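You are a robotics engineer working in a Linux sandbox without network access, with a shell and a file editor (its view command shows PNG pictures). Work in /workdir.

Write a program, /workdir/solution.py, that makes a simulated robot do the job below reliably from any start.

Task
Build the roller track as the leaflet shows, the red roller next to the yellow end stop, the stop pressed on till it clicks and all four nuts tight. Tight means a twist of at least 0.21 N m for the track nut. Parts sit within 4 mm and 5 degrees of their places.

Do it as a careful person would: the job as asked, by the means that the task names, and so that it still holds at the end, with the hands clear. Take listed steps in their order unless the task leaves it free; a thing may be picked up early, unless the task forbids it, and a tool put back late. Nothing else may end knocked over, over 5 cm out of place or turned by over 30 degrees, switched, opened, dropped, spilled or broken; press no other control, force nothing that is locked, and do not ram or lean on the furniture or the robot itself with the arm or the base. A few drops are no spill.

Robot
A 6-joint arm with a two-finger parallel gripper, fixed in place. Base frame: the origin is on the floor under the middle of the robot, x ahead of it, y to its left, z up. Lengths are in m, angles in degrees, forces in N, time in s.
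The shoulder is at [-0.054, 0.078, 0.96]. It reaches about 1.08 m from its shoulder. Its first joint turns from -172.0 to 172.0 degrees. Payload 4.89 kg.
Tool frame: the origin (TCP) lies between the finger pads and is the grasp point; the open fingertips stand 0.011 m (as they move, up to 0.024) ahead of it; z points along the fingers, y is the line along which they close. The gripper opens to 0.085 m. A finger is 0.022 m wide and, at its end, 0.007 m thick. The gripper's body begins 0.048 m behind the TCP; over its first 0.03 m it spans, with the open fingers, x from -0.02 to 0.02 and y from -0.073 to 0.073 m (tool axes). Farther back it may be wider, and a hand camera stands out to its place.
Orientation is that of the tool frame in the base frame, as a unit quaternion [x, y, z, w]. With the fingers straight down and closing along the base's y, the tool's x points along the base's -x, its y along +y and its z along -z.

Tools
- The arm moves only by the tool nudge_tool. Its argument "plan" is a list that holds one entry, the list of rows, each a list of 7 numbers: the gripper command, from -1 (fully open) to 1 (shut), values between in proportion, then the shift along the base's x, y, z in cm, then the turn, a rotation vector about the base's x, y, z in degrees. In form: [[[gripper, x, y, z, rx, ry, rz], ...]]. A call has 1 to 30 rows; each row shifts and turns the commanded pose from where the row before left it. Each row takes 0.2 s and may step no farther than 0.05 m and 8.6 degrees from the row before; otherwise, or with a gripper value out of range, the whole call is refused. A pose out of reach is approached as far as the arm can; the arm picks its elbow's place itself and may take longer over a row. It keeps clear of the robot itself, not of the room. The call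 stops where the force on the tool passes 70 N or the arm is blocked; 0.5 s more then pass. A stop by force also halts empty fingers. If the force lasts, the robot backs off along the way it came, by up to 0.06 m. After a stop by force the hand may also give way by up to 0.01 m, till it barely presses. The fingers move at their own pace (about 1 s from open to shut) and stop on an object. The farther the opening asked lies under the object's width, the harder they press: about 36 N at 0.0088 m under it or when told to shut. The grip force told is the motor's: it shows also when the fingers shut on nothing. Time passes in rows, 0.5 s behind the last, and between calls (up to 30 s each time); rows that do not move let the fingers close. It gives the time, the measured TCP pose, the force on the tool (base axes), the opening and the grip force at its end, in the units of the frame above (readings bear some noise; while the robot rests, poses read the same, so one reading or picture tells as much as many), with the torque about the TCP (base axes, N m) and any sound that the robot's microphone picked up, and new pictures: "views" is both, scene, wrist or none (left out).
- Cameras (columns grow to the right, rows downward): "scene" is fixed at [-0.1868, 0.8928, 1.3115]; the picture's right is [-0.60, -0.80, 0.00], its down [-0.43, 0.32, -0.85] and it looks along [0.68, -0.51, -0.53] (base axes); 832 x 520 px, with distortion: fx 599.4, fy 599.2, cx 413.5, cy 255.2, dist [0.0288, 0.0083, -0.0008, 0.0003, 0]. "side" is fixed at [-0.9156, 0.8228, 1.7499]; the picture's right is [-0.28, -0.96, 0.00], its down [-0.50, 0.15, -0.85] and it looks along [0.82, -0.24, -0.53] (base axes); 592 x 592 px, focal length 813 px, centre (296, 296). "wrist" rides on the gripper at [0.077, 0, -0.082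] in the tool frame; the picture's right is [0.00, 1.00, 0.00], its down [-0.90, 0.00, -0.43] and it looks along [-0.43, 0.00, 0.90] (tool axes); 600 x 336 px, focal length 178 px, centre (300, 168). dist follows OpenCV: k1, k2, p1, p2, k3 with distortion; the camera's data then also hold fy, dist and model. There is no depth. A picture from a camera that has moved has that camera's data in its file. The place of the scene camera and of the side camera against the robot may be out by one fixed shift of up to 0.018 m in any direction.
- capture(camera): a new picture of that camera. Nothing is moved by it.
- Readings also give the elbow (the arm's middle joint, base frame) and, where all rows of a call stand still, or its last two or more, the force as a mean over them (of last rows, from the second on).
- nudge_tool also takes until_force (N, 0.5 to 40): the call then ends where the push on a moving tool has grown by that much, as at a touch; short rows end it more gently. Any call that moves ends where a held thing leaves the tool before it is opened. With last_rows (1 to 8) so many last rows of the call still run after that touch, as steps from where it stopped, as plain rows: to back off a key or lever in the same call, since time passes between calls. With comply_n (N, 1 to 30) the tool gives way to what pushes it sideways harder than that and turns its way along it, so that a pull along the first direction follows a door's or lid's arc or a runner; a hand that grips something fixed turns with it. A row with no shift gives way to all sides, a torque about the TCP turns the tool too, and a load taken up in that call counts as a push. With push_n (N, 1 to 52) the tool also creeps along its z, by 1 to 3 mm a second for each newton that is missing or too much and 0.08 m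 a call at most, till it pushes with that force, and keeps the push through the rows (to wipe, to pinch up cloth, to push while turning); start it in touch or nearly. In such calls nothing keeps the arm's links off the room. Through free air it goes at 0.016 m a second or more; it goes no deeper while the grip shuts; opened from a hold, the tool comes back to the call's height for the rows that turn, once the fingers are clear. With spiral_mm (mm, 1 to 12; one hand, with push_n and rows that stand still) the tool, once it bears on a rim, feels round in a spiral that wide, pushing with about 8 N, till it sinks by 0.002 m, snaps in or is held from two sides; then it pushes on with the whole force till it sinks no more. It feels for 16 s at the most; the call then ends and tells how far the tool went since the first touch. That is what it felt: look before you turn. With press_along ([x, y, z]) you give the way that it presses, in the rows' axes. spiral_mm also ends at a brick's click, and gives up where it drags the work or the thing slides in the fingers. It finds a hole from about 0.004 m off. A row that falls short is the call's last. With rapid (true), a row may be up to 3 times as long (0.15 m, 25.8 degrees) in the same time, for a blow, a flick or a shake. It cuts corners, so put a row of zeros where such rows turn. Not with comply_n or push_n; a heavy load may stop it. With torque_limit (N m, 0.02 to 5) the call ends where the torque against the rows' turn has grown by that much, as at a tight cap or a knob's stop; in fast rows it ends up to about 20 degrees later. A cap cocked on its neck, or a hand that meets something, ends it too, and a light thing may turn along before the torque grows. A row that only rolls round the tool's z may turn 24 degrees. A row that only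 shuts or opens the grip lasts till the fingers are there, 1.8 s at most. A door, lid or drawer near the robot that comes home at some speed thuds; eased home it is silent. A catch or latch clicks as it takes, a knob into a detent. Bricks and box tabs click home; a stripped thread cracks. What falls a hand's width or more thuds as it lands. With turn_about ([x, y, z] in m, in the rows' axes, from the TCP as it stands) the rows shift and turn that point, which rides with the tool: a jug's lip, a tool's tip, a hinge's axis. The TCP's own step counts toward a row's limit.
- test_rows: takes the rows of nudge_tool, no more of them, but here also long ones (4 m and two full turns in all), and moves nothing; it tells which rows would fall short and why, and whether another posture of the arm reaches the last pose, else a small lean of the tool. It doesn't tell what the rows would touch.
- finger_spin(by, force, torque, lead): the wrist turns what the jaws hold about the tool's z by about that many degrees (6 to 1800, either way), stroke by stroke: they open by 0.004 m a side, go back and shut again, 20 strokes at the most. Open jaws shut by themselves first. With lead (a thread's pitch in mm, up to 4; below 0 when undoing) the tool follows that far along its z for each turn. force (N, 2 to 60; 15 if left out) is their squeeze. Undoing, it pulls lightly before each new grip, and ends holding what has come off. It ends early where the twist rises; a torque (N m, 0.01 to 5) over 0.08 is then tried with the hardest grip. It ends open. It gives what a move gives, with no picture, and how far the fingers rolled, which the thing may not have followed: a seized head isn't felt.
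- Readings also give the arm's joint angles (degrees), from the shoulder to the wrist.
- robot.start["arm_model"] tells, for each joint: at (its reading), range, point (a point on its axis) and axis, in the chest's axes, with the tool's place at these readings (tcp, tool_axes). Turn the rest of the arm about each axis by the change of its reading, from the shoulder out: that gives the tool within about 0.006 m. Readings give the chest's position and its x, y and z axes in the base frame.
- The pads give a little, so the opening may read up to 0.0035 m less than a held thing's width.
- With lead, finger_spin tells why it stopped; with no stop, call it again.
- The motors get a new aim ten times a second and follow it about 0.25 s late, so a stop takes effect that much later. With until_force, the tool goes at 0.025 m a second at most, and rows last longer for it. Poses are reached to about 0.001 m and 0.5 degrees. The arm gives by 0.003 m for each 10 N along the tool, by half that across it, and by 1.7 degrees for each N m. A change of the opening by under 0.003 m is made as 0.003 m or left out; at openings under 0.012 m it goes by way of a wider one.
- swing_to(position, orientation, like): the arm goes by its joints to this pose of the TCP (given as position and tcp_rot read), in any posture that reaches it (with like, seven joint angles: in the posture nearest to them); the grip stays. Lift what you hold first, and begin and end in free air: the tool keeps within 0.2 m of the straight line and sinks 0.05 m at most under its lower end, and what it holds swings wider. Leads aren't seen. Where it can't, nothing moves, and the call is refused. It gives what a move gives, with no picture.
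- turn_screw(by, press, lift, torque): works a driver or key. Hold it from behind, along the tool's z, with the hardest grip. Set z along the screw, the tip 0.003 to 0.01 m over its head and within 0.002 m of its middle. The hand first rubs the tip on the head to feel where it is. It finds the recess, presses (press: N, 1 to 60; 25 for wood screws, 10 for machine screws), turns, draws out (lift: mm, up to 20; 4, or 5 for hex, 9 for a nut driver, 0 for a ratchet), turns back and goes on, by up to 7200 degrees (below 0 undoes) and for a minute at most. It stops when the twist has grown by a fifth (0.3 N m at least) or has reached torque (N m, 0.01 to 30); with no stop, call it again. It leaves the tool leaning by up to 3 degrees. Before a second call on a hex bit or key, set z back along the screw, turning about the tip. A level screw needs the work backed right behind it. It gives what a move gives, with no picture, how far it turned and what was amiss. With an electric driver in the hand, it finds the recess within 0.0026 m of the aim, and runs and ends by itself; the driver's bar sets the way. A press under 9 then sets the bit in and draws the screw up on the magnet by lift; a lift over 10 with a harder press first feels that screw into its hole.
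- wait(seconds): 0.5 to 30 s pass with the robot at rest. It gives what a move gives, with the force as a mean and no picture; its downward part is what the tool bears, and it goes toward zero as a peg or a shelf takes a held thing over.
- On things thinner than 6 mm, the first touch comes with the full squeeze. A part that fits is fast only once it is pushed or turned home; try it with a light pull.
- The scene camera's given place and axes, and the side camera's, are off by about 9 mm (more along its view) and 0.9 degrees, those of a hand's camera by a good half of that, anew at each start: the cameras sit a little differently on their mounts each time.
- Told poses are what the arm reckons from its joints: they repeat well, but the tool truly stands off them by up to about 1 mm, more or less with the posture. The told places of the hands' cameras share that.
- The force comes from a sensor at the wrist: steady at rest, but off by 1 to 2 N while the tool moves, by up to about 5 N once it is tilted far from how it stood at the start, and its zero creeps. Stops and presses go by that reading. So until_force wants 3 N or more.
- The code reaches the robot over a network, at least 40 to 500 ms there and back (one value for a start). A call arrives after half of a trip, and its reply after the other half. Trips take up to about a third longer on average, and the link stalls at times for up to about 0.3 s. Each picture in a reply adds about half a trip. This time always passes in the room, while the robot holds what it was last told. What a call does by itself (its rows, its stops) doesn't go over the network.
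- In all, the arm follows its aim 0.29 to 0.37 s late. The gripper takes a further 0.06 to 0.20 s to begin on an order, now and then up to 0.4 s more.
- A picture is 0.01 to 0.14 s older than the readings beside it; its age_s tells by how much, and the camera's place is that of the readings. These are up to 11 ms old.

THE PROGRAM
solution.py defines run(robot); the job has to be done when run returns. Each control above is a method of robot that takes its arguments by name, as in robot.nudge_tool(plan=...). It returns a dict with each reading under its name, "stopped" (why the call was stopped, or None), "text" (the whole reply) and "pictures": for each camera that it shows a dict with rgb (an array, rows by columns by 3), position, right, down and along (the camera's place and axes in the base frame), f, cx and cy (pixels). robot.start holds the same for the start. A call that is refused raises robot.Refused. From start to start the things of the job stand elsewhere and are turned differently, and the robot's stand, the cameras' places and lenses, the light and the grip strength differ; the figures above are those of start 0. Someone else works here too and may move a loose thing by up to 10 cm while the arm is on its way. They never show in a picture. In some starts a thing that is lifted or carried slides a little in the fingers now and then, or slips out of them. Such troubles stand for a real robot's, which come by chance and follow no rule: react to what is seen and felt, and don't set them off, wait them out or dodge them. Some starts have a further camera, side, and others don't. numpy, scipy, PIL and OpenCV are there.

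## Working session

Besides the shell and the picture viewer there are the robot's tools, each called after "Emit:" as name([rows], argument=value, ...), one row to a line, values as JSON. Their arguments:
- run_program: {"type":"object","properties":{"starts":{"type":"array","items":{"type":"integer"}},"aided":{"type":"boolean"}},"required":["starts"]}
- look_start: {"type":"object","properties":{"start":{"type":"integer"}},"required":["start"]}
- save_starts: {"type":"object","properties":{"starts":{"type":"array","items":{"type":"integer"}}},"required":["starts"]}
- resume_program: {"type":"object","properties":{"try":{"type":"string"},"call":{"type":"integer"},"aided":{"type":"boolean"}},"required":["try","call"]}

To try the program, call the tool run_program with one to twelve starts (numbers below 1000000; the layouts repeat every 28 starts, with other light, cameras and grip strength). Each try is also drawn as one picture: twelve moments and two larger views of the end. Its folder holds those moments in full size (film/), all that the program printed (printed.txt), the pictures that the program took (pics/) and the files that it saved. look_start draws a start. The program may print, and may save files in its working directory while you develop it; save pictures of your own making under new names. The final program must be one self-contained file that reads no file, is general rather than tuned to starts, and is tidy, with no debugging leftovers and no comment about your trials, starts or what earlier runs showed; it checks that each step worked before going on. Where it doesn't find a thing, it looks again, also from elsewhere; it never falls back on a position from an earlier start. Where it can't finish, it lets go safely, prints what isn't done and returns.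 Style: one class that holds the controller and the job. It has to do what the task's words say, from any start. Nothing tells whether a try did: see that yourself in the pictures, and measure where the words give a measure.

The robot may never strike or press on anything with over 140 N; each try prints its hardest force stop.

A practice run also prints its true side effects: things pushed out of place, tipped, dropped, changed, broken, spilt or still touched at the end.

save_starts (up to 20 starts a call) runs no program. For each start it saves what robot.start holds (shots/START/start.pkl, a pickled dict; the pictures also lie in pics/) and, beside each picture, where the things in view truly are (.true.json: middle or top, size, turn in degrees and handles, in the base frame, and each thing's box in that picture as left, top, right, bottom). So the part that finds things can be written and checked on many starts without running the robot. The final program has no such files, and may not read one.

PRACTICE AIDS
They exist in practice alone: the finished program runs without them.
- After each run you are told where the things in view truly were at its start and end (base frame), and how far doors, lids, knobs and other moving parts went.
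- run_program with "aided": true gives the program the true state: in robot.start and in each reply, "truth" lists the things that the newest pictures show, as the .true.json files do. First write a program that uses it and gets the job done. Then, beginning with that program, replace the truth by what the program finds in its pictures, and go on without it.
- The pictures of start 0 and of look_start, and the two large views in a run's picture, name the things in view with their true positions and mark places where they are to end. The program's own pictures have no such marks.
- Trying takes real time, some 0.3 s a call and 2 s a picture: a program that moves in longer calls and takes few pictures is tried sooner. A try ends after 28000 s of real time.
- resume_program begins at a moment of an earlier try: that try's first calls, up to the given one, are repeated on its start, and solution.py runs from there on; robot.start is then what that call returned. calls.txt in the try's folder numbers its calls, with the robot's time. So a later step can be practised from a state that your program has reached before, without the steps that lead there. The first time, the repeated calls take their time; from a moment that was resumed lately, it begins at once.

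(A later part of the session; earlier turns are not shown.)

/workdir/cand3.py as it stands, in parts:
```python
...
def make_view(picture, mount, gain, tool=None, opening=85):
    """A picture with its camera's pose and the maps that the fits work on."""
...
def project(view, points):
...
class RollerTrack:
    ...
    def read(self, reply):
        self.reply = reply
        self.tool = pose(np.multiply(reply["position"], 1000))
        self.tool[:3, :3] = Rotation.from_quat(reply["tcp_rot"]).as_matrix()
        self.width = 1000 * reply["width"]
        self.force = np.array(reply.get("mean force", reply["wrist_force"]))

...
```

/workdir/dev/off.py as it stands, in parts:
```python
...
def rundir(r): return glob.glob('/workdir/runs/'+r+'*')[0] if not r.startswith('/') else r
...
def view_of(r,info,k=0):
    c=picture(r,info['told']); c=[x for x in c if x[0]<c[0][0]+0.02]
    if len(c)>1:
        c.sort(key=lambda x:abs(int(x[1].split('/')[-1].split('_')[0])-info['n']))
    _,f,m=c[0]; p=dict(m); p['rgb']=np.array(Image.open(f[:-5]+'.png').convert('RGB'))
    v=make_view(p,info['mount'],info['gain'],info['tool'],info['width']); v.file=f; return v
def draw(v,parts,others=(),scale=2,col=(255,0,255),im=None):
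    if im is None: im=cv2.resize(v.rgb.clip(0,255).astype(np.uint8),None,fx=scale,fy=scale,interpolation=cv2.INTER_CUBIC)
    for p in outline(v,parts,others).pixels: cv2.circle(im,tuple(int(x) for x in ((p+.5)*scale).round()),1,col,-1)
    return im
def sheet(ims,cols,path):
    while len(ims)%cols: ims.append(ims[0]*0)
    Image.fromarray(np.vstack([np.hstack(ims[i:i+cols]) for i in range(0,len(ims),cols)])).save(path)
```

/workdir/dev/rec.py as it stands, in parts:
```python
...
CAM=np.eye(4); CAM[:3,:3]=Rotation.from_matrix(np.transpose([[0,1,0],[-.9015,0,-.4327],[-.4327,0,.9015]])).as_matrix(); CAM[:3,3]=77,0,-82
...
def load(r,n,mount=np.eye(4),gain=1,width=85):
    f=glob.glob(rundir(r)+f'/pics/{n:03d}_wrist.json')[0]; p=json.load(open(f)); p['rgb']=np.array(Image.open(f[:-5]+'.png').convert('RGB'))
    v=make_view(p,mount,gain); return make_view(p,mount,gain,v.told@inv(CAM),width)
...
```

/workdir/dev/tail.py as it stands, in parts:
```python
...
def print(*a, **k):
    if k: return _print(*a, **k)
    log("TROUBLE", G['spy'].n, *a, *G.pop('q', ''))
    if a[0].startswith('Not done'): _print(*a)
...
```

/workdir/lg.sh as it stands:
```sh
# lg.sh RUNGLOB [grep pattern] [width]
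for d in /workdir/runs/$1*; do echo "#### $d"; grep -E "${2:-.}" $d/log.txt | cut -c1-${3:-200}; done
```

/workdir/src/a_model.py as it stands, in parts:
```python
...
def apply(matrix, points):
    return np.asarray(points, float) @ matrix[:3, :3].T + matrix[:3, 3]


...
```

Emit:
run_program(starts=[226,132,134,141,144,129,145,223])

```text
start 226: the program ran to its end; ended at 482 s after 211 calls; force stops 1, the hardest at 70 N; side effects: none; picture: runs/035_start226/film.png
truly, at the start (base frame, m): track bed middle [0.665, 0.551, 0.769], turned -37.0 degrees; side rail middle [0.799, 0.366, 0.755], turned 52.0 degrees; keeper bar middle [0.956, 0.288, 0.755], turned 69.0 degrees; side rail middle [0.841, 0.313, 0.755], turned 46.0 degrees; keeper bar middle [1.008, 0.267, 0.755], turned 69.0 degrees; track roller middle [0.41, 0.778, 0.76], turned -25.0 degrees; track roller middle [0.449, 0.76, 0.76], turned -25.0 degrees; track roller middle [0.488, 0.742, 0.76], turned -25.0 degrees; track roller middle [0.293, 0.833, 0.76], turned -25.0 degrees; track roller middle [0.332, 0.814, 0.76], turned -25.0 degrees; brake roller middle [0.371, 0.796, 0.76], turned -25.0 degrees; track nut middle [0.453, 0.546, 0.748], turned -44.0 degrees; track nut middle [0.384, 0.511, 0.748], turned 156.0 degrees; track nut middle [0.499, 0.468, 0.748], turned -84.0 degrees; track nut middle [0.439, 0.437, 0.748], turned 82.0 degrees; end stop middle [0.581, 0.299, 0.749], turned 86.0 degrees
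truly, at the end (base frame, m): track bed middle [0.642, 0.522, 0.769], turned -37.0 degrees; side rail middle [0.589, 0.451, 0.763], turned -37.0 degrees; keeper bar middle [0.956, 0.288, 0.755], turned 69.0 degrees; side rail middle [0.695, 0.592, 0.763], turned -37.0 degrees; keeper bar middle [1.008, 0.267, 0.755], turned 69.0 degrees; track roller middle [0.41, 0.778, 0.76], turned -25.0 degrees; track roller middle [0.449, 0.76, 0.76], turned -25.0 degrees; track roller middle [0.488, 0.742, 0.76], turned -25.0 degrees; track roller middle [0.293, 0.833, 0.76], turned -25.0 degrees; track roller middle [0.332, 0.814, 0.76], turned -25.0 degrees; brake roller middle [0.371, 0.796, 0.76], turned -25.0 degrees; track nut middle [0.387, 0.578, 0.748], turned -20.0 degrees; track nut middle [0.384, 0.511, 0.748], turned 156.0 degrees; track nut middle [0.491, 0.398, 0.748], turned -74.0 degrees; track nut middle [0.439, 0.437, 0.748], turned 82.0 degrees; end stop middle [0.755, 0.437, 0.779], turned 143.0 degrees

start 132: the program ran to its end; ended at 504 s after 214 calls; force stops 0; side effects: none; picture: runs/035_start132/film.png
truly, at the start (base frame, m): track bed middle [0.923, -0.216, 0.769], turned 92.0 degrees; side rail middle [0.849, -0.41, 0.755], turned -3.0 degrees; keeper bar middle [0.871, -0.543, 0.755], turned -8.0 degrees; side rail middle [0.825, -0.468, 0.755], turned 2.0 degrees; keeper bar middle [0.863, -0.599, 0.755], turned -8.0 degrees; track roller middle [0.901, 0.137, 0.76], turned -124.0 degrees; track roller middle [0.877, 0.101, 0.76], turned -124.0 degrees; track roller middle [0.853, 0.065, 0.76], turned -124.0 degrees; track roller middle [0.972, 0.245, 0.76], turned -124.0 degrees; track roller middle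 [0.948, 0.209, 0.76], turned -124.0 degrees; brake roller middle [0.925, 0.173, 0.76], turned -124.0 degrees; track nut middle [0.754, -0.061, 0.748], turned -68.0 degrees; track nut middle [0.695, 0.03, 0.748], turned -171.0 degrees; track nut middle [0.717, -0.11, 0.748], turned -176.0 degrees; track nut middle [0.717, -0.213, 0.748], turned -15.0 degrees; end stop middle [0.773, -0.29, 0.771], turned 2.0 degrees
truly, at the end (base frame, m): track bed middle [0.8, -0.219, 0.769], turned 92.0 degrees; side rail middle [0.711, -0.221, 0.763], turned -88.0 degrees; keeper bar middle [0.871, -0.543, 0.755], turned -8.0 degrees; side rail middle [0.888, -0.217, 0.763], turned -88.0 degrees; keeper bar middle [0.863, -0.599, 0.755], turned -8.0 degrees; track roller middle [0.901, 0.137, 0.76], turned -124.0 degrees; track roller middle [0.877, 0.101, 0.76], turned -124.0 degrees; track roller middle [0.853, 0.065, 0.76], turned -124.0 degrees; track roller middle [0.972, 0.245, 0.76], turned -124.0 degrees; track roller middle [0.948, 0.209, 0.76], turned -124.0 degrees; brake roller middle [0.925, 0.173, 0.76], turned -124.0 degrees; track nut middle [0.721, 0.091, 0.748], turned -48.0 degrees; track nut middle [0.695, 0.03, 0.748], turned -171.0 degrees; track nut middle [0.817, 0.012, 0.748], turned -162.0 degrees; track nut middle [0.762, 0.02, 0.748], turned 16.0 degrees; end stop middle [0.796, -0.078, 0.779], turned 92.0 degrees

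start 134: the program ran to its end; ended at 394 s after 178 calls; force stops 0; side effects: none; picture: runs/035_start134/film.png
truly, at the start (base frame, m): track bed middle [0.635, 0.569, 0.769], turned -46.0 degrees; side rail middle [0.706, 0.369, 0.755], turned 43.0 degrees; keeper bar middle [0.875, 0.365, 0.755], turned 48.0 degrees; side rail middle [0.785, 0.353, 0.755], turned 45.0 degrees; keeper bar middle [0.916, 0.328, 0.755], turned 48.0 degrees; track roller middle [0.338, 0.77, 0.76], turned -45.0 degrees; track roller middle [0.369, 0.74, 0.76], turned -45.0 degrees; track roller middle [0.399, 0.709, 0.76], turned -45.0 degrees; track roller middle [0.248, 0.862, 0.76], turned -45.0 degrees; track roller middle [0.278, 0.831, 0.76], turned -45.0 degrees; brake roller middle [0.308, 0.801, 0.76], turned -45.0 degrees; track nut middle [0.329, 0.567, 0.748], turned 170.0 degrees; track nut middle [0.388, 0.521, 0.748], turned -177.0 degrees; track nut middle [0.513, 0.481, 0.748], turned -37.0 degrees; track nut middle [0.453, 0.438, 0.748], turned -91.0 degrees; end stop middle [0.583, 0.376, 0.749], turned -136.0 degrees
truly, at the end (base frame, m): track bed middle [0.632, 0.566, 0.769], turned -46.0 degrees; side rail middle [0.568, 0.504, 0.763], turned -46.0 degrees; keeper bar middle [0.875, 0.365, 0.755], turned 48.0 degrees; side rail middle [0.695, 0.627, 0.763], turned -46.0 degrees; keeper bar middle [0.916, 0.328, 0.755], turned 48.0 degrees; track roller middle [0.338, 0.77, 0.76], turned -45.0 degrees; track roller middle [0.369, 0.74, 0.76], turned -45.0 degrees; track roller middle [0.399, 0.709, 0.76], turned -45.0 degrees; track roller middle [0.248, 0.862, 0.76], turned -45.0 degrees; track roller middle [0.278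, 0.831, 0.76], turned -45.0 degrees; brake roller middle [0.308, 0.801, 0.76], turned -45.0 degrees; track nut middle [0.329, 0.567, 0.748], turned 170.0 degrees; track nut middle [0.388, 0.521, 0.748], turned -177.0 degrees; track nut middle [0.513, 0.481, 0.748], turned -37.0 degrees; track nut middle [0.453, 0.438, 0.748], turned -91.0 degrees; end stop middle [0.73, 0.464, 0.779], turned -46.0 degrees

start 141: the program ran to its end; ended at 450 s after 208 calls; force stops 0; side effects: none; picture: runs/035_start141/film.png
truly, at the start (base frame, m): track bed middle [0.728, 0.504, 0.769], turned -42.0 degrees; side rail middle [0.812, 0.297, 0.755], turned 48.0 degrees; keeper bar middle [0.997, 0.28, 0.755], turned 45.0 degrees; side rail middle [0.898, 0.311, 0.755], turned 45.0 degrees; keeper bar middle [1.037, 0.241, 0.755], turned 45.0 degrees; track roller middle [0.45, 0.734, 0.76], turned -17.0 degrees; track roller middle [0.491, 0.721, 0.76], turned -17.0 degrees; track roller middle [0.532, 0.708, 0.76], turned -17.0 degrees; track roller middle [0.327, 0.772, 0.76], turned -17.0 degrees; track roller middle [0.368, 0.76, 0.76], turned -17.0 degrees; brake roller middle [0.409, 0.747, 0.76], turned -17.0 degrees; track nut middle [0.482, 0.469, 0.748], turned -27.0 degrees; track nut middle [0.389, 0.476, 0.748], turned -28.0 degrees; track nut middle [0.55, 0.433, 0.748], turned -29.0 degrees; track nut middle [0.633, 0.377, 0.748], turned 120.0 degrees; end stop middle [0.687, 0.295, 0.749], turned -87.0 degrees
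truly, at the end (base frame, m): track bed middle [0.688, 0.468, 0.769], turned -42.0 degrees; side rail middle [0.628, 0.403, 0.763], turned -42.0 degrees; keeper bar middle [0.997, 0.28, 0.755], turned 45.0 degrees; side rail middle [0.748, 0.532, 0.763], turned -42.0 degrees; keeper bar middle [1.037, 0.241, 0.755], turned 45.0 degrees; track roller middle [0.45, 0.734, 0.76], turned -17.0 degrees; track roller middle [0.491, 0.721, 0.76], turned -17.0 degrees; track roller middle [0.532, 0.708, 0.76], turned -17.0 degrees; track roller middle [0.327, 0.772, 0.76], turned -17.0 degrees; track roller middle [0.368, 0.76, 0.76], turned -17.0 degrees; brake roller middle [0.409, 0.747, 0.76], turned -17.0 degrees; track nut middle [0.482, 0.469, 0.748], turned -27.0 degrees; track nut middle [0.389, 0.476, 0.748], turned -28.0 degrees; track nut middle [0.535, 0.357, 0.748], turned -18.0 degrees; track nut middle [0.574, 0.319, 0.748], turned 125.0 degrees; end stop middle [0.792, 0.373, 0.779], turned -43.0 degrees

start 144: the program ran to its end; ended at 487 s after 230 calls; force stops 0; side effects: none; picture: runs/035_start144/film.png
truly, at the start (base frame, m): track bed middle [0.944, -0.029, 0.769], turned 98.0 degrees; side rail middle [0.919, -0.297, 0.755], turned 6.0 degrees; keeper bar middle [0.898, -0.375, 0.755], turned 0.0 degrees; side rail middle [0.849, -0.504, 0.755], turned -4.0 degrees; keeper bar middle [0.898, -0.431, 0.755], turned 0.0 degrees; track roller middle [0.804, 0.287, 0.76], turned -73.0 degrees; track roller middle [0.816, 0.246, 0.76], turned -73.0 degrees; track roller middle [0.828, 0.205, 0.76], turned -73.0 degrees; track roller middle [0.766, 0.41, 0.76], turned -73.0 degrees; track roller middle [0.779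, 0.369, 0.76], turned -73.0 degrees; brake roller middle [0.791, 0.328, 0.76], turned -73.0 degrees; track nut middle [0.678, 0.092, 0.748], turned -68.0 degrees; track nut middle [0.777, 0.076, 0.748], turned 110.0 degrees; track nut middle [0.779, 0.0, 0.748], turned -177.0 degrees; track nut middle [0.775, -0.052, 0.748], turned 161.0 degrees; end stop middle [0.708, -0.141, 0.749], turned 120.0 degrees
truly, at the end (base frame, m): track bed middle [0.842, -0.042, 0.769], turned 98.0 degrees; side rail middle [0.754, -0.055, 0.763], turned -82.0 degrees; keeper bar middle [0.898, -0.375, 0.755], turned 0.0 degrees; side rail middle [0.929, -0.031, 0.763], turned -82.0 degrees; keeper bar middle [0.898, -0.431, 0.755], turned 0.0 degrees; track roller middle [0.804, 0.287, 0.76], turned -73.0 degrees; track roller middle [0.816, 0.246, 0.76], turned -73.0 degrees; track roller middle [0.828, 0.205, 0.76], turned -73.0 degrees; track roller middle [0.766, 0.41, 0.76], turned -73.0 degrees; track roller middle [0.779, 0.369, 0.76], turned -73.0 degrees; brake roller middle [0.791, 0.328, 0.76], turned -73.0 degrees; track nut middle [0.678, 0.092, 0.748], turned -68.0 degrees; track nut middle [0.706, 0.185, 0.748], turned 124.0 degrees; track nut middle [0.835, -0.286, 0.748], turned 179.0 degrees; track nut middle [0.706, -0.382, 0.748], turned 152.0 degrees; end stop middle [0.823, 0.097, 0.779], turned -82.0 degrees

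start 129: the program ran to its end; ended at 517 s after 233 calls; force stops 0; side effects: none; picture: runs/035_start129/film.png
truly, at the start (base frame, m): track bed middle [0.931, -0.092, 0.769], turned -82.0 degrees; side rail middle [0.873, -0.314, 0.755], turned -3.0 degrees; keeper bar middle [0.906, -0.474, 0.755], turned -12.0 degrees; side rail middle [0.858, -0.362, 0.755], turned -1.0 degrees; keeper bar middle [0.894, -0.529, 0.755], turned -12.0 degrees; track roller middle [0.818, 0.25, 0.76], turned -61.0 degrees; track roller middle [0.839, 0.213, 0.76], turned -61.0 degrees; track roller middle [0.86, 0.175, 0.76], turned -61.0 degrees; track roller middle [0.755, 0.363, 0.76], turned -61.0 degrees; track roller middle [0.776, 0.325, 0.76], turned -61.0 degrees; brake roller middle [0.797, 0.288, 0.76], turned -61.0 degrees; track nut middle [0.726, 0.069, 0.748], turned -96.0 degrees; track nut middle [0.752, 0.013, 0.748], turned -80.0 degrees; track nut middle [0.739, -0.058, 0.748], turned 13.0 degrees; track nut middle [0.707, -0.128, 0.748], turned -81.0 degrees; end stop middle [0.7, -0.237, 0.749], turned 150.0 degrees
truly, at the end (base frame, m): track bed middle [0.822, -0.124, 0.769], turned -82.0 degrees; side rail middle [0.734, -0.137, 0.763], turned -82.0 degrees; keeper bar middle [0.906, -0.474, 0.755], turned -12.0 degrees; side rail middle [0.909, -0.111, 0.763], turned -82.0 degrees; keeper bar middle [0.894, -0.529, 0.755], turned -12.0 degrees; track roller middle [0.818, 0.25, 0.76], turned -61.0 degrees; track roller middle [0.839, 0.213, 0.76], turned -61.0 degrees; track roller middle [0.86, 0.175, 0.76], turned -61.0 degrees; track roller middle [0.755, 0.363, 0.76], turned -61.0 degrees; track roller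 middle [0.776, 0.325, 0.76], turned -61.0 degrees; brake roller middle [0.797, 0.288, 0.76], turned -61.0 degrees; track nut middle [0.726, 0.069, 0.748], turned -96.0 degrees; track nut middle [0.73, 0.127, 0.748], turned -54.0 degrees; track nut middle [0.713, 0.183, 0.748], turned 45.0 degrees; track nut middle [0.696, -0.376, 0.748], turned -93.0 degrees; end stop middle [0.842, -0.263, 0.779], turned 98.0 degrees

start 145: the program ran to its end; ended at 133 s after 49 calls; force stops 0; side effects: none; picture: runs/035_start145/film.png
truly, at the start (base frame, m): track bed middle [0.734, 0.467, 0.769], turned 135.0 degrees; side rail middle [0.856, 0.29, 0.755], turned 54.0 degrees; keeper bar middle [0.922, 0.141, 0.755], turned 32.0 degrees; side rail middle [0.853, 0.195, 0.755], turned 48.0 degrees; keeper bar middle [0.952, 0.094, 0.755], turned 32.0 degrees; track roller middle [0.491, 0.672, 0.76], turned -29.0 degrees; track roller middle [0.528, 0.651, 0.76], turned -29.0 degrees; track roller middle [0.566, 0.63, 0.76], turned -29.0 degrees; track roller middle [0.378, 0.735, 0.76], turned -29.0 degrees; track roller middle [0.416, 0.714, 0.76], turned -29.0 degrees; brake roller middle [0.453, 0.693, 0.76], turned -29.0 degrees; track nut middle [0.49, 0.422, 0.748], turned 127.0 degrees; track nut middle [0.556, 0.429, 0.748], turned 134.0 degrees; track nut middle [0.528, 0.293, 0.748], turned -19.0 degrees; track nut middle [0.601, 0.344, 0.748], turned -118.0 degrees; end stop middle [0.631, 0.254, 0.749], turned -101.0 degrees
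truly, at the end (base frame, m): track bed middle [0.734, 0.467, 0.769], turned 135.0 degrees; side rail middle [0.673, 0.404, 0.763], turned -45.0 degrees; keeper bar middle [0.922, 0.141, 0.755], turned 32.0 degrees; side rail middle [0.853, 0.194, 0.755], turned 48.0 degrees; keeper bar middle [0.952, 0.094, 0.755], turned 32.0 degrees; track roller middle [0.491, 0.672, 0.76], turned -29.0 degrees; track roller middle [0.528, 0.651, 0.76], turned -29.0 degrees; track roller middle [0.566, 0.63, 0.76], turned -29.0 degrees; track roller middle [0.378, 0.735, 0.76], turned -29.0 degrees; track roller middle [0.416, 0.714, 0.76], turned -29.0 degrees; brake roller middle [0.453, 0.693, 0.76], turned -29.0 degrees; track nut middle [0.49, 0.422, 0.748], turned 127.0 degrees; track nut middle [0.556, 0.429, 0.748], turned 134.0 degrees; track nut middle [0.528, 0.293, 0.748], turned -19.0 degrees; track nut middle [0.601, 0.344, 0.748], turned -118.0 degrees; end stop middle [0.631, 0.254, 0.749], turned -101.0 degrees
Not done, as it slipped out of the fingers. Still to be fitted: 1 x rail, 5 x roller, 1 x red roller, 2 x bar, 4 x nut, 1 x stop

start 223: the program ran to its end; ended at 135 s after 50 calls; force stops 0; side effects: none; picture: runs/035_start223/film.png
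truly, at the start (base frame, m): track bed middle [0.922, -0.085, 0.769], turned -87.0 degrees; side rail middle [0.891, -0.29, 0.755], turned 3.0 degrees; keeper bar middle [0.947, -0.386, 0.755], turned 7.0 degrees; side rail middle [0.846, -0.595, 0.755], turned 8.0 degrees; keeper bar middle [0.953, -0.441, 0.755], turned 7.0 degrees; track roller middle [0.81, 0.229, 0.76], turned -65.0 degrees; track roller middle [0.828, 0.19, 0.76], turned -65.0 degrees; track roller middle [0.847, 0.151, 0.76], turned -65.0 degrees; track roller middle [0.755, 0.346, 0.76], turned -65.0 degrees; track roller middle [0.773, 0.307, 0.76], turned -65.0 degrees; brake roller middle [0.791, 0.268, 0.76], turned -65.0 degrees; track nut middle [0.681, 0.058, 0.748], turned 21.0 degrees; track nut middle [0.738, 0.012, 0.748], turned -34.0 degrees; track nut middle [0.753, -0.062, 0.748], turned -32.0 degrees; track nut middle [0.682, -0.085, 0.748], turned 100.0 degrees; end stop middle [0.724, -0.186, 0.749], turned -89.0 degrees
truly, at the end (base frame, m): track bed middle [0.922, -0.085, 0.769], turned -87.0 degrees; side rail middle [0.835, -0.09, 0.763], turned -87.0 degrees; keeper bar middle [0.947, -0.386, 0.755], turned 7.0 degrees; side rail middle [0.846, -0.594, 0.755], turned 8.0 degrees; keeper bar middle [0.953, -0.441, 0.755], turned 7.0 degrees; track roller middle [0.81, 0.229, 0.76], turned -65.0 degrees; track roller middle [0.828, 0.19, 0.76], turned -65.0 degrees; track roller middle [0.847, 0.151, 0.76], turned -65.0 degrees; track roller middle [0.755, 0.346, 0.76], turned -65.0 degrees; track roller middle [0.773, 0.307, 0.76], turned -65.0 degrees; brake roller middle [0.791, 0.268, 0.76], turned -65.0 degrees; track nut middle [0.681, 0.058, 0.748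], turned 21.0 degrees; track nut middle [0.738, 0.012, 0.748], turned -34.0 degrees; track nut middle [0.753, -0.062, 0.748], turned -32.0 degrees; track nut middle [0.682, -0.085, 0.748], turned 100.0 degrees; end stop middle [0.724, -0.186, 0.749], turned -89.0 degrees
Not done, as it slipped out of the fingers. Still to be fitted: 1 x rail, 5 x roller, 1 x red roller, 2 x bar, 4 x nut, 1 x stop
```

```bash
cd /workdir && sh lg.sh 035 'TROUBLE|TOSS|take|put_down|DONE|Error|confirm|press' 130
```

```text
#### /workdir/runs/035_start129
20 take rail 20.0 29.9 32 [-0.2 0.0 -21.9 -0.0 0.1 0.0] si1.00
41 confirm rail 120.0 tr.95 co.77
47 take rail 20.0 29.3 32 [-0.3 0.0 -21.7 -0.0 0.2 0.0] si1.00
TOSSED rail [5.0 1.0 25.0]
68 take stop 62.1 29.7 80 [0.6 0.0 -13.5 180.0 -0.1 90.0] si.82
74 put_down [280.0 -111.1 9.0 -25.9 0.1 90.1]
81 take nut 28.1 30.1 40 [-0.5 0.0 -20.6 0.0 -0.0 0.0] si.90
87 put_down [-216.2 -198.9 8.0 49.9 0.3 -0.0]
94 take nut 28.1 29.4 40 [0.3 0.0 -21.1 0.0 -0.1 0.0] si.86
100 put_down [-272.1 -215.9 8.0 156.7 0.1 0.0]
107 take nut 28.1 29.8 40 [0.3 0.0 -20.8 0.0 -0.3 0.0] si.86
113 put_down [288.3 -224.6 8.0 145.2 0.5 0.0]
120 take rail 20.0 29.2 32 [-0.3 0.0 -21.9 -0.0 7.1 -0.0] si.94
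128 put_down [319.8 -192.0 15.0 -16.0 0.1 -0.4]
TROUBLE 139 Fitting a rail: the rail is not where it was seen. si.27[-4.6 -7.7 0.1 2.2 0.0]
151 take rail 20.0 29.6 32 [-0.4 0.0 -21.3 180.0 -0.4 -0.0] si.87
172 confirm rail 402.5 tr.88 co.88
179 take stop 62.1 28.9 80 [-7.2 0.0 -32.6 -0.0 -54.9 90.0] si.98
185 put_down [-201.2 -30.4 42.0 10.2 -89.9 177.1]
195 take stop 18.1 29.4 30 [12.1 0.0 -39.0 180.0 -34.9 0.0] si.76
201 put_down [-536.7 -199.0 31.0 -56.1 -0.0 -0.1]
210 take stop 18.1 30.2 30 [-1.6 0.0 -35.6 180.0 -7.1 0.0] si.92
232 press [-3.3 1.0 17.3] [141.5 0.1 93.7]
DONE 4
#### /workdir/runs/035_start132
20 take rail 20.0 28.2 32 [0.3 0.0 -21.7 -0.0 -0.2 -0.0] si.97
TROUBLE 41 Fitting a rail: the rail does not sit right. tr.98 co.76[1.4 0.1 4.3 0.1 -1.0]
50 confirm rail 162.0 tr.97 tr.67 co.63
56 take rail 20.0 27.8 32 [0.2 0.0 -21.5 0.0 -0.2 0.0] si1.00
TOSSED rail [279.0 -101.0 16.0]
77 take stop 18.0 27.8 30 [0.3 0.0 -36.2 -0.0 0.2 0.0] si1.00
83 put_down [-360.0 -191.5 31.0 104.2 0.0 0.2]
90 take nut 26.8 27.8 40 [-0.1 0.0 -20.5 0.0 -0.1 0.0] si.87
96 put_down [-207.8 -159.6 8.0 131.1 0.3 -0.0]
103 take nut 28.0 27.7 40 [0.1 0.0 -20.4 0.0 0.0 0.0] si.83
109 put_down [-279.9 -200.1 8.0 7.7 0.1 0.0]
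116 take nut 27.2 27.6 40 [0.1 0.0 -21.1 0.0 0.0 0.0] si.75
122 put_down [-200.0 -103.7 8.0 -161.7 0.2 0.0]
137 take rail 20.0 27.4 32 [-0.2 0.0 -21.5 0.0 -0.1 0.0] si1.00
160 confirm rail 383.7 tr.66 co.65
168 take stop 18.0 28.2 30 [-0.2 0.0 -35.8 0.0 -0.1 -0.0] si.90
TROUBLE 172 Fitting a stop: the stop hangs askew in the fingers. ch.28 ch.28
177 put_down [-360.2 -190.5 31.2 103.7 0.1 0.1]
191 take stop 18.0 27.6 30 [-0.3 0.0 -36.7 -0.0 -0.1 0.0] si.80
213 press [-4.6 1.4 18.5] [141.4 -0.1 92.7]
DONE 4
#### /workdir/runs/035_start134
20 take rail 19.9 41.4 32 [0.2 0.0 -21.1 0.0 -0.2 0.0] si1.00
44 confirm rail 125.8 tr.94 co.75
50 take rail 19.9 41.8 32 [-0.3 0.0 -21.3 0.0 -0.2 0.0] si1.00
TOSSED rail [11.0 0.0 25.0]
71 take rail 19.9 41.5 32 [-0.2 0.0 -21.7 0.0 -0.2 0.0] si.93
79 put_down [280.0 -191.6 15.0 20.3 0.1 -0.2]
94 take rail 19.9 41.7 32 [0.3 0.0 -21.1 0.0 -0.0 0.0] si.87
115 confirm rail 281.0 tr.86 co.78
122 take stop 62.0 41.5 80 [-7.9 0.0 -32.8 0.0 -54.9 90.0] si.99
128 put_down [272.3 -200.3 42.0 -53.1 -89.7 -151.2]
138 take stop 17.9 41.4 30 [11.4 0.0 -39.7 -180.0 -35.0 -0.0] si.99
144 put_down [296.1 -199.4 31.0 -116.0 -0.1 -0.3]
153 take stop 17.9 41.6 30 [0.6 0.0 -36.4 -180.0 0.3 0.0] si.99
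177 press [-4.4 -3.2 24.9] [141.5 -0.5 92.7]
DONE 4
#### /workdir/runs/035_start141
20 take rail 20.0 42.1 32 [-0.4 0.0 -21.6 0.0 -0.0 -0.0] si1.00
41 confirm rail 129.0 tr.60 co.78
47 take rail 20.0 41.3 32 [-0.1 0.0 -21.9 -0.0 0.3 0.0] si1.00
TOSSED rail [278.0 -20.0 16.0]
68 take stop 62.0 41.4 80 [-0.3 0.0 -12.5 0.0 -0.1 90.0] si.82
74 put_down [-279.6 -190.9 9.0 45.0 -0.1 90.0]
81 take nut 28.0 41.7 40 [-0.9 0.0 -20.9 0.0 -0.2 0.0] si.94
87 put_down [39.7 -239.3 8.0 28.4 0.1 0.0]
94 take nut 27.6 42.1 40 [-0.4 0.0 -20.4 0.0 0.0 0.0] si.89
100 put_down [-15.4 -239.8 8.0 88.4 0.3 0.0]
123 take rail 20.0 41.9 32 [0.5 0.0 -21.6 -0.0 0.2 -0.0] si1.00
144 confirm rail 330.8 tr.65 co.74
151 take stop 62.0 41.2 80 [-7.2 0.0 -32.7 0.0 -55.3 90.0] si.99
157 put_down [-272.1 -184.4 42.0 48.1 -89.7 146.3]
167 take stop 18.0 42.1 30 [11.5 0.0 -38.2 -180.0 -34.9 0.0] si.98
173 put_down [-271.4 -183.4 31.0 -75.5 -0.2 -0.3]
182 take stop 18.0 41.8 30 [-0.2 0.0 -36.3 180.0 0.1 -0.0] si.89
207 press [-2.2 0.3 23.9] [142.0 0.7 93.1]
DONE 4
#### /workdir/runs/035_start144
TROUBLE 19 Fitting a rail: the fingers did not shut on the rail. si.96
31 take rail 20.0 29.6 32 [0.7 0.0 -20.6 -0.0 21.1 0.0] si.92
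52 confirm rail 155.5 tr.60 co.64
58 take rail 20.0 28.8 32 [-0.2 0.0 -20.6 -0.0 7.2 0.0] si1.00
TOSSED rail [465.0 -98.0 16.0]
79 take stop 62.1 28.4 80 [0.1 0.0 -13.6 0.0 0.1 90.0] si.80
85 put_down [256.0 -207.7 9.0 126.7 -0.0 90.0]
92 take nut 27.5 28.6 40 [-0.0 0.0 -21.1 0.0 -0.0 0.0] si.86
98 put_down [248.0 -111.0 8.0 -101.0 0.2 0.0]
105 take nut 27.3 28.9 40 [-0.3 0.0 -20.9 0.0 0.0 0.0] si.94
111 put_down [-223.6 -239.4 8.0 -18.2 0.3 0.0]
118 take nut 28.1 28.8 40 [0.5 0.0 -20.9 0.0 -0.1 0.0] si.92
124 put_down [343.9 -240.5 8.0 -112.9 0.2 0.0]
147 take rail 20.0 28.7 32 [0.6 0.0 -21.2 0.0 7.0 0.0] si1.00
168 confirm rail 372.5 tr.66 co.68
175 take stop 62.1 28.6 80 [-7.7 0.0 -33.3 -180.0 55.0 90.0] si.97
181 put_down [254.7 -207.8 42.0 90.5 89.8 -65.8]
191 take stop 18.0 28.8 30 [11.8 0.0 -38.3 -0.0 35.1 -0.0] si.99
197 put_down [256.4 -207.6 31.0 66.5 0.1 0.4]
206 take stop 18.0 28.6 30 [0.0 0.0 -35.8 0.0 0.0 -0.0] si1.00
229 press [-4.6 0.8 21.9] [141.3 -0.3 92.9]
DONE 4
#### /workdir/runs/035_start145
20 take rail 20.1 39.5 32 [0.3 0.0 -21.6 0.0 -0.2 -0.0] si.94
41 confirm rail 119.9 tr.96 co.70
47 take rail 17.1 0.9 32 [-0.4 0.0 -21.0 -0.0 0.2 -0.0] si1.00
TROUBLE 48 Not done, as it slipped out of the fingers. Still to be fitted: 1 x rail, 5 x roller, 1 x red roller, 2 x bar, 4 x nut,
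DONE 2
#### /workdir/runs/035_start223
20 take rail 20.0 30.3 32 [-0.0 0.0 -20.9 -0.0 0.1 0.0] si1.00
42 confirm rail 121.3 tr.60 co.86
TROUBLE 48 Not done, as it slipped out of the fingers. Still to be fitted: 1 x rail, 5 x roller, 1 x red roller, 2 x bar, 4 x nut,
DONE 2
#### /workdir/runs/035_start226
20 take rail 19.8 40.9 32 [-0.4 0.0 -21.4 0.0 -0.0 -0.0] si1.00
41 confirm rail 128.2 tr.94 co.80
47 take rail 19.8 40.3 32 [-0.1 0.0 -21.4 0.0 -0.0 0.0] si.95
TOSSED rail [286.0 -48.0 16.0]
68 take nut 28.2 40.8 40 [-0.4 0.0 -20.8 0.0 -0.3 0.0] si.85
74 put_down [-24.1 -231.9 8.0 117.9 0.2 0.0]
81 take nut 27.5 40.7 40 [0.1 0.0 -20.9 0.0 -0.3 0.0] si.88
87 put_down [-224.0 -176.0 8.0 120.4 0.1 0.0]
111 take rail 33.9 41.0 36 [-5.5 0.0 -34.4 -90.0 0.0 -35.9] si.85
119 put_down [392.0 -200.4 15.0 24.0 -0.2 0.7]
126 take rail 19.8 41.1 32 [0.8 0.0 -21.5 -0.0 -0.2 0.0] si.87
147 confirm rail 356.4 tr.81 co.79
154 take stop 62.1 40.5 80 [-7.7 0.0 -32.6 0.0 -55.0 90.0] si.98
160 put_down [-311.8 -198.9 42.0 -112.6 -89.8 -45.1]
170 take stop 17.9 40.7 30 [12.2 0.0 -39.0 -180.0 -34.9 -0.0] si.78
176 put_down [-334.4 -200.0 31.0 -65.5 -0.1 0.1]
185 take stop 17.9 41.0 30 [0.3 0.0 -36.5 -180.0 -0.0 0.0] si.91
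210 press [-5.0 -4.4 28.3] [141.4 0.1 93.5]
DONE 4
```

```bash
cd /workdir && sh lg.sh 035_start226 '!!|TOSS' 200; sh lg.sh 035_start132 '.' 160 | sed -n '1,16p'; sh lg.sh 035_start144 '.' 160 | sed -n '1,10p'; sh lg.sh 035_start129 '.' 160 | grep -A6 '^128 put'; cat > dev/r6.py <<'E'
exec(open('/workdir/dev/off.py').read())
ims=[]
for r,n,who in (('035_start132',172,'check_hold'),('035_start132',41,'confirm'),('035_start129',139,'sight'),('035_start144',16,'sight')):
    F=[f for f in pickle.load(open(rundir(r)+'/fits.pkl','rb')) if f['who']==who]
    f=min(F,key=lambda f:abs(f['n']-n)); v=view_of(r,f['views'][0])
    im=draw(v,f['parts'],f['others'],2,(255,0,255)); im=draw(v,[(k,f['motion']@p) for k,p in f['parts']],f['others'],2,(0,255,0),im); ims.append(im[:,250:950])
sheet(ims,2,'/workdir/v/a.png')
E
python dev/r6.py
```

```text
#### /workdir/runs/035_start226
TOSSED rail [286.0 -48.0 16.0]
   !! 110 stopped in row 2: the force on the tool passed its limit at  []
   !! 210  ['heard: snap']
#### /workdir/runs/035_start132
mount [0.5 -2.6 12.1 -0.4 -0.4 0.1] bed [923.6 -215.1 739.6 91.4 0.0 0.0] miss 0.294 7
== 9 attempt rail 30.5
== 9 free_the_hand  30.5
14 survey 101s missing [] new rail [222 -76 16 86 0 0] rail [279 -101 16 91 0 0] roller [-290 -44 22 56 0 0] roller [-254 -68 22 56 0 0] roller [-432 53 22 56 0
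20 take rail 20.0 28.2 32 [0.3 0.0 -21.7 -0.0 -0.2 -0.0] si.97
28 settle [-0.1 87.9 77.0 179.9 0.3 0.3] ch.93 ch.95 tr.96 ch.98 tr.96
38 lower True [0.1 88.0 24.3 -179.9 0.2 0.2] [-0.2 0.8 -2.1] ch.98 ch1.00 ch.86
TROUBLE 41 Fitting a rail: the rail does not sit right. tr.98 co.76[1.4 0.1 4.3 0.1 -1.0]
== 41 free_the_hand  125.6
47 survey 13s missing [] new rail [30 -87 24 -179 0 0] tr.58
50 confirm rail 162.0 tr.97 tr.67 co.63
56 take rail 20.0 27.8 32 [0.2 0.0 -21.5 0.0 -0.2 0.0] si1.00
TOSSED rail [279.0 -101.0 16.0]
== 65 attempt rail 187.1
== 65 free_the_hand  187.1
#### /workdir/runs/035_start144
mount [-4.4 -1.2 -12.7 -0.0 -0.4 -0.0] bed [944.2 -28.4 739.6 97.6 0.0 0.0] miss 0.242 7
== 9 attempt rail 28.7
== 9 free_the_hand  28.7
14 survey 109s missing [] new rail [465 -98 16 86 0 0] rail [258 -27 16 96 0 0] roller [-284 -130 21 107 0 0] roller [-243 -117 21 107 0 0] roller [-325 -142 21
TROUBLE 19 Fitting a rail: the fingers did not shut on the rail. si.96
== 19 free_the_hand  80.5
25 survey 10s missing [] new rail [294 41 16 96 0 0] tr.89
31 take rail 20.0 29.6 32 [0.7 0.0 -20.6 -0.0 21.1 0.0] si.92
39 settle [-0.1 88.1 76.1 -179.8 -0.2 -0.1] ch.83 ch.86 tr.97 ch.84 tr.97
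128 put_down [319.8 -192.0 15.0 -16.0 0.1 -0.4]
137 pull_bed [-114.0 -36.0 0.0] [822.5 -123.7 740.3 -81.7] tr.92 tr.69
TROUBLE 139 Fitting a rail: the rail is not where it was seen. si.27[-4.6 -7.7 0.1 2.2 0.0]
== 139 free_the_hand  324.9
145 survey 10s missing [] new nut [287 -236 9 145 0 0] rail [323 -215 16 174 0 0] tr.82
151 take rail 20.0 29.6 32 [-0.4 0.0 -21.3 180.0 -0.4 -0.0] si.87
159 settle [-0.0 88.0 77.0 180.0 0.1 -0.2] ch.76 ch.67 tr.86 ch.73 tr.90
```

View /workdir/v/a.png

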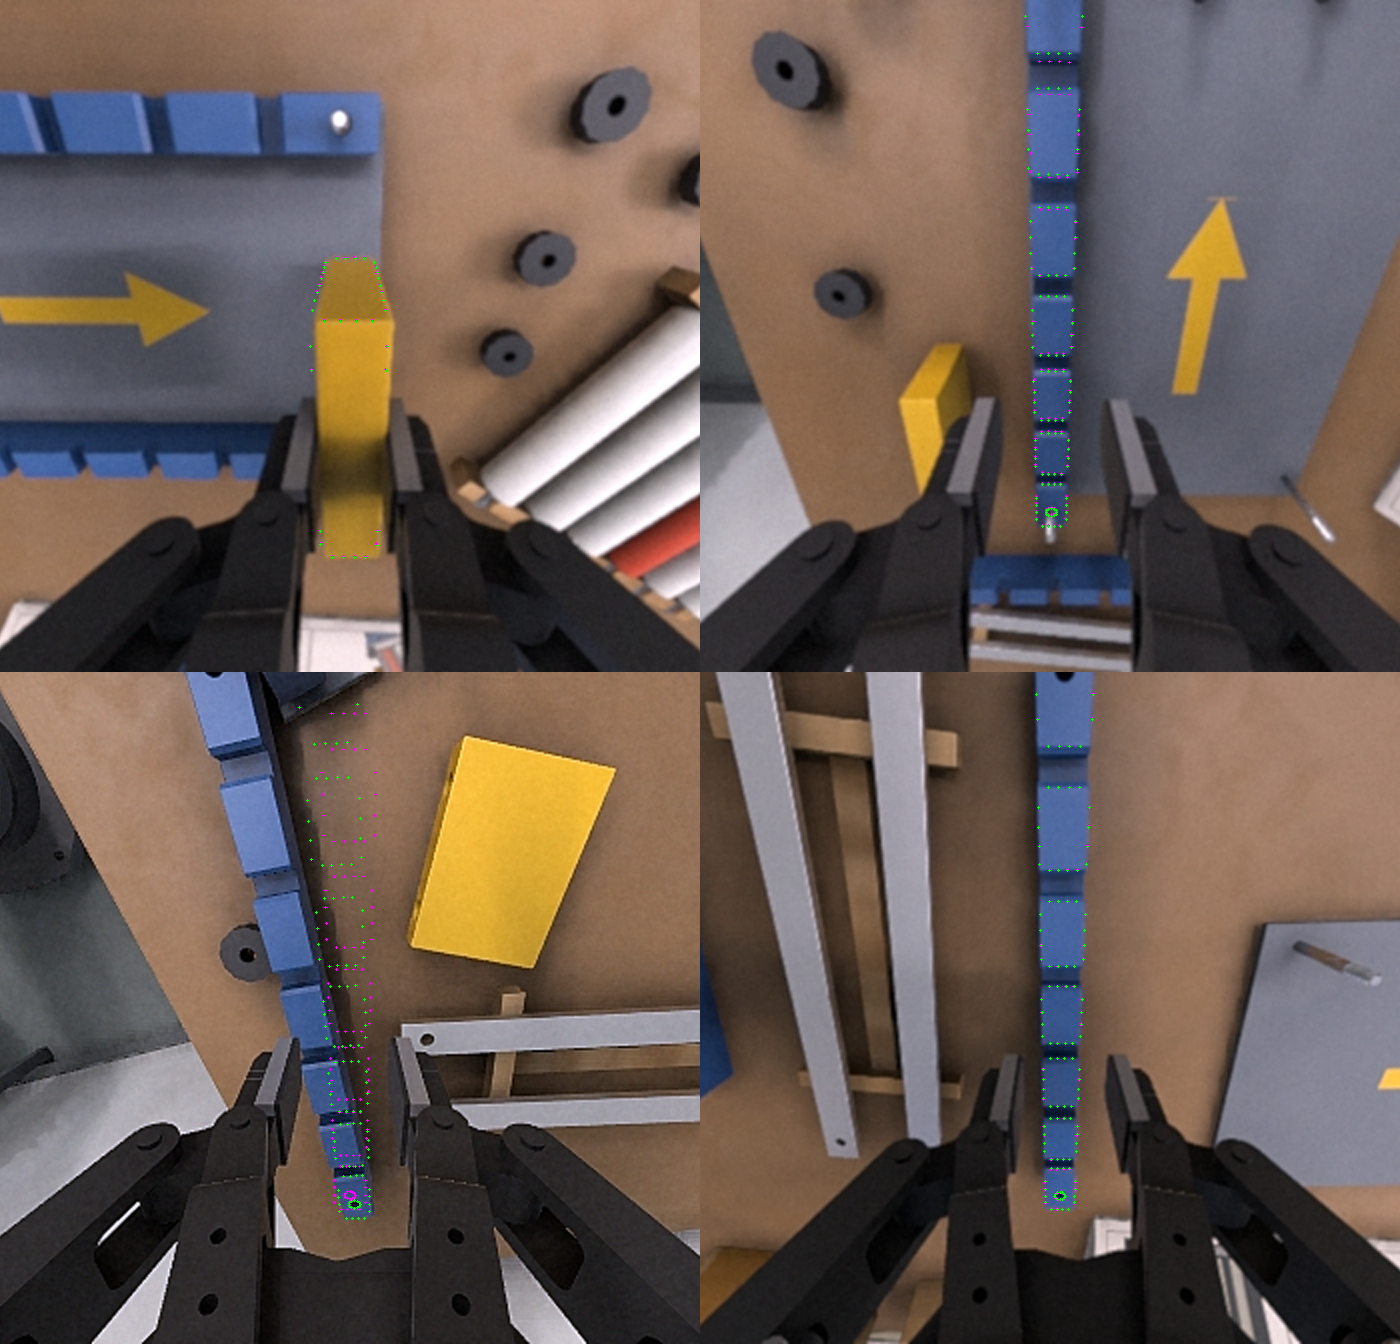

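```bash
cd /workdir && sed -n 104,112p runs/035_start226/calls.txt; grep -h "take rail 3[34]" runs/*/log.txt | cut -c1-100; cat > solution.py <<'E'
import numpy as np
def run(robot):
    def show(r): print({k: r.get(k) for k in ('position', 'width', 'wrist_force', 'ft_torque', 'grasp_force', 'stopped')})
    show(robot.start)
    robot.capture(camera='wrist')
    show(robot.nudge_tool(plan=[[[1, 0, 0, 0, 0, 0, 0]] * 2], views='both'))
    show(robot.wait(seconds=1))
E
```

```text
104 267.9 s nudge_tool
105 273.6 s nudge_tool
106 275.3 s nudge_tool
107 277.9 s nudge_tool
108 279.0 s nudge_tool
109 280.8 s nudge_tool
110 283.1 s nudge_tool
111 284.3 s nudge_tool
112 288.0 s nudge_tool
123 take rail 34.0 28.7 36 [-3.1 0.0 -34.9 90.0 -0.0 35.0] si.55[1.0 -3.0 0.1 -0.0 -0.0] si.78
111 take rail 33.9 41.0 36 [-5.5 0.0 -34.4 -90.0 0.0 -35.9] si.85
```

Emit:
resume_program(try="035_start226", call=109)

```text
start 226: the program ran to its end; ended at 286 s after 3 calls; force stops 0; side effects: track rail1 is still touched; picture: runs/036_start226/film.png
truly, at the start (base frame, m): track bed middle [0.665, 0.551, 0.769], turned -37.0 degrees; side rail middle [0.799, 0.366, 0.755], turned 52.0 degrees; keeper bar middle [0.956, 0.288, 0.755], turned 69.0 degrees; side rail middle [0.841, 0.313, 0.755], turned 46.0 degrees; keeper bar middle [1.008, 0.267, 0.755], turned 69.0 degrees; track roller middle [0.41, 0.778, 0.76], turned -25.0 degrees; track roller middle [0.449, 0.76, 0.76], turned -25.0 degrees; track roller middle [0.488, 0.742, 0.76], turned -25.0 degrees; track roller middle [0.293, 0.833, 0.76], turned -25.0 degrees; track roller middle [0.332, 0.814, 0.76], turned -25.0 degrees; brake roller middle [0.371, 0.796, 0.76], turned -25.0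 degrees; track nut middle [0.453, 0.546, 0.748], turned -44.0 degrees; track nut middle [0.384, 0.511, 0.748], turned 156.0 degrees; track nut middle [0.499, 0.468, 0.748], turned -84.0 degrees; track nut middle [0.439, 0.437, 0.748], turned 82.0 degrees; end stop middle [0.581, 0.299, 0.749], turned 86.0 degrees
truly, at the end (base frame, m): track bed middle [0.642, 0.522, 0.769], turned -37.0 degrees; side rail middle [0.589, 0.451, 0.763], turned -37.0 degrees; keeper bar middle [0.956, 0.288, 0.755], turned 69.0 degrees; side rail middle [0.831, 0.324, 0.75], turned 44.0 degrees; keeper bar middle [1.008, 0.267, 0.755], turned 69.0 degrees; track roller middle [0.41, 0.778, 0.76], turned -25.0 degrees; track roller middle [0.449, 0.76, 0.76], turned -25.0 degrees; track roller middle [0.488, 0.742, 0.76], turned -25.0 degrees; track roller middle [0.293, 0.833, 0.76], turned -25.0 degrees; track roller middle [0.332, 0.814, 0.76], turned -25.0 degrees; brake roller middle [0.371, 0.796, 0.76], turned -25.0 degrees; track nut middle [0.387, 0.578, 0.748], turned -20.0 degrees; track nut middle [0.384, 0.511, 0.748], turned 156.0 degrees; track nut middle [0.491, 0.398, 0.748], turned -74.0 degrees; track nut middle [0.439, 0.437, 0.748], turned 82.0 degrees; end stop middle [0.581, 0.299, 0.749], turned 86.0 degrees
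{'position': [0.8085, 0.3474, 0.7665], 'width': 0.0368, 'wrist_force': [0.2, 1.1, 4.1], 'ft_torque': [0.02, 0.32, -0.11], 'grasp_force': 0.2, 'stopped': None}
{'position': [0.8093, 0.3465, 0.7662], 'width': 0.0339, 'wrist_force': [5.7, -6.2, 13.9], 'ft_torque': [0.52, 1.0, -0.27], 'grasp_force': 40.8, 'stopped': None}
{'position': [0.8087, 0.3465, 0.7653], 'width': 0.0339, 'wrist_force': [0.9, 1.3, -3.5], 'ft_torque': [0.03, 0.03, -0.2], 'grasp_force': 40.5, 'stopped': None}
```

```bash
cd /workdir && python - <<'E'
import cv2,glob,numpy as np
r=sorted(glob.glob('runs/*_start226'))[-1]
W=sorted(glob.glob(f'{r}/pics/*wrist.png'))[-2:]
b=[cv2.resize(cv2.imread(w)[120:260,195:405],(630,420),interpolation=cv2.INTER_CUBIC) for w in W]
a=cv2.imread(sorted(glob.glob(f'{r}/pics/*scene.png'))[-1])
cv2.imwrite('v/a.png',np.vstack([np.hstack(b),cv2.resize(a,(1260,int(a.shape[0]*1260/a.shape[1])))]))
E
```

```text
(no output)
```

View /workdir/v/a.png

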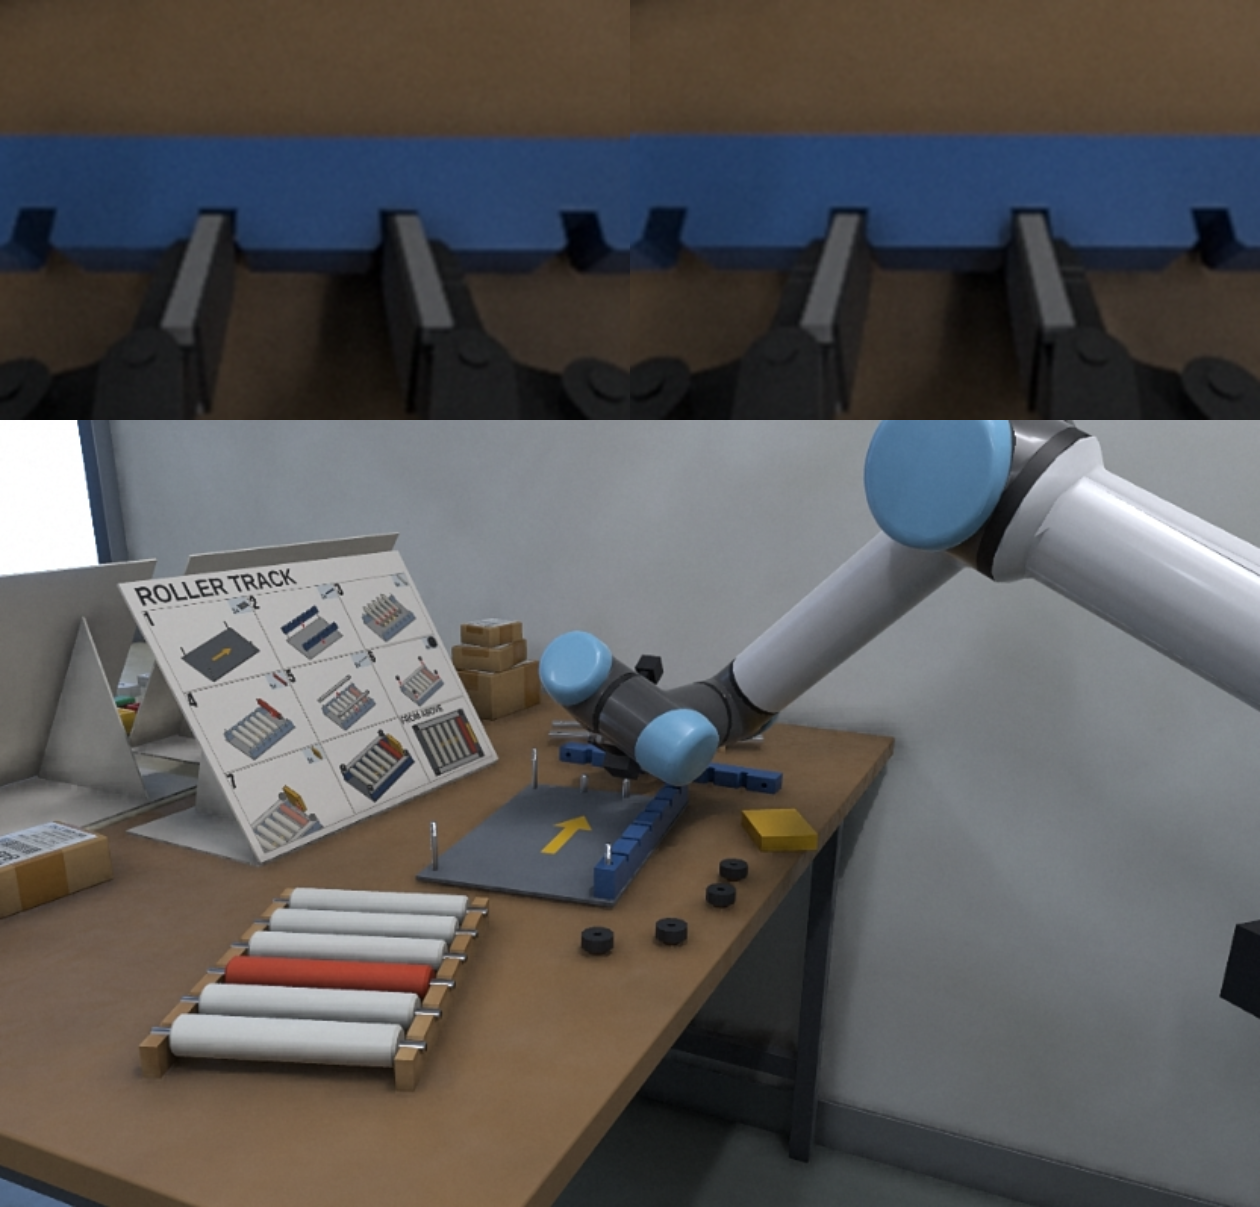

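```bash
cd /workdir && cat > dev/r7.py <<'E'
exec(open('/workdir/dev/rec.py').read())
ims=[]
for r in ('032_start223','033_start223','034_start226','036_start226'):
    d=rundir(r); fs=sorted(glob.glob(d+'/pics/*scene.json'))[-1]; fw=sorted(glob.glob(d+'/pics/*wrist.json'))[-1]
    def ld(f):
        p=json.load(open(f)); p['rgb']=np.array(Image.open(f[:-5]+'.png').convert('RGB')); return make_view(p,np.eye(4),1)
    s,w=ld(fs),ld(fw); tool=w.told@inv(CAM); c=project(s,apply(tool,(0,0,-100))); k=5; h=70
    x0,y0=(c-h).astype(int); im=cv2.resize(((s.rgb/255)**.7*255).astype(np.uint8)[y0:y0+2*h,x0:x0+2*h],None,fx=k,fy=k,interpolation=cv2.INTER_CUBIC)
    def P(p): return tuple(int(x) for x in (project(s,apply(tool,p))+.5-(x0,y0))*k)
    for z in range(0,-201,-20):
        for x in range(-80,101,20): cv2.circle(im,P((x,0,z)),3 if x==0 or z==-100 else 2,(0,255,0) if x>=0 else (255,0,255),-1)
    ims.append(im)
sheet(ims,2,'/workdir/v/a.png')
E
python dev/r7.py
```

```text
(no output)
```

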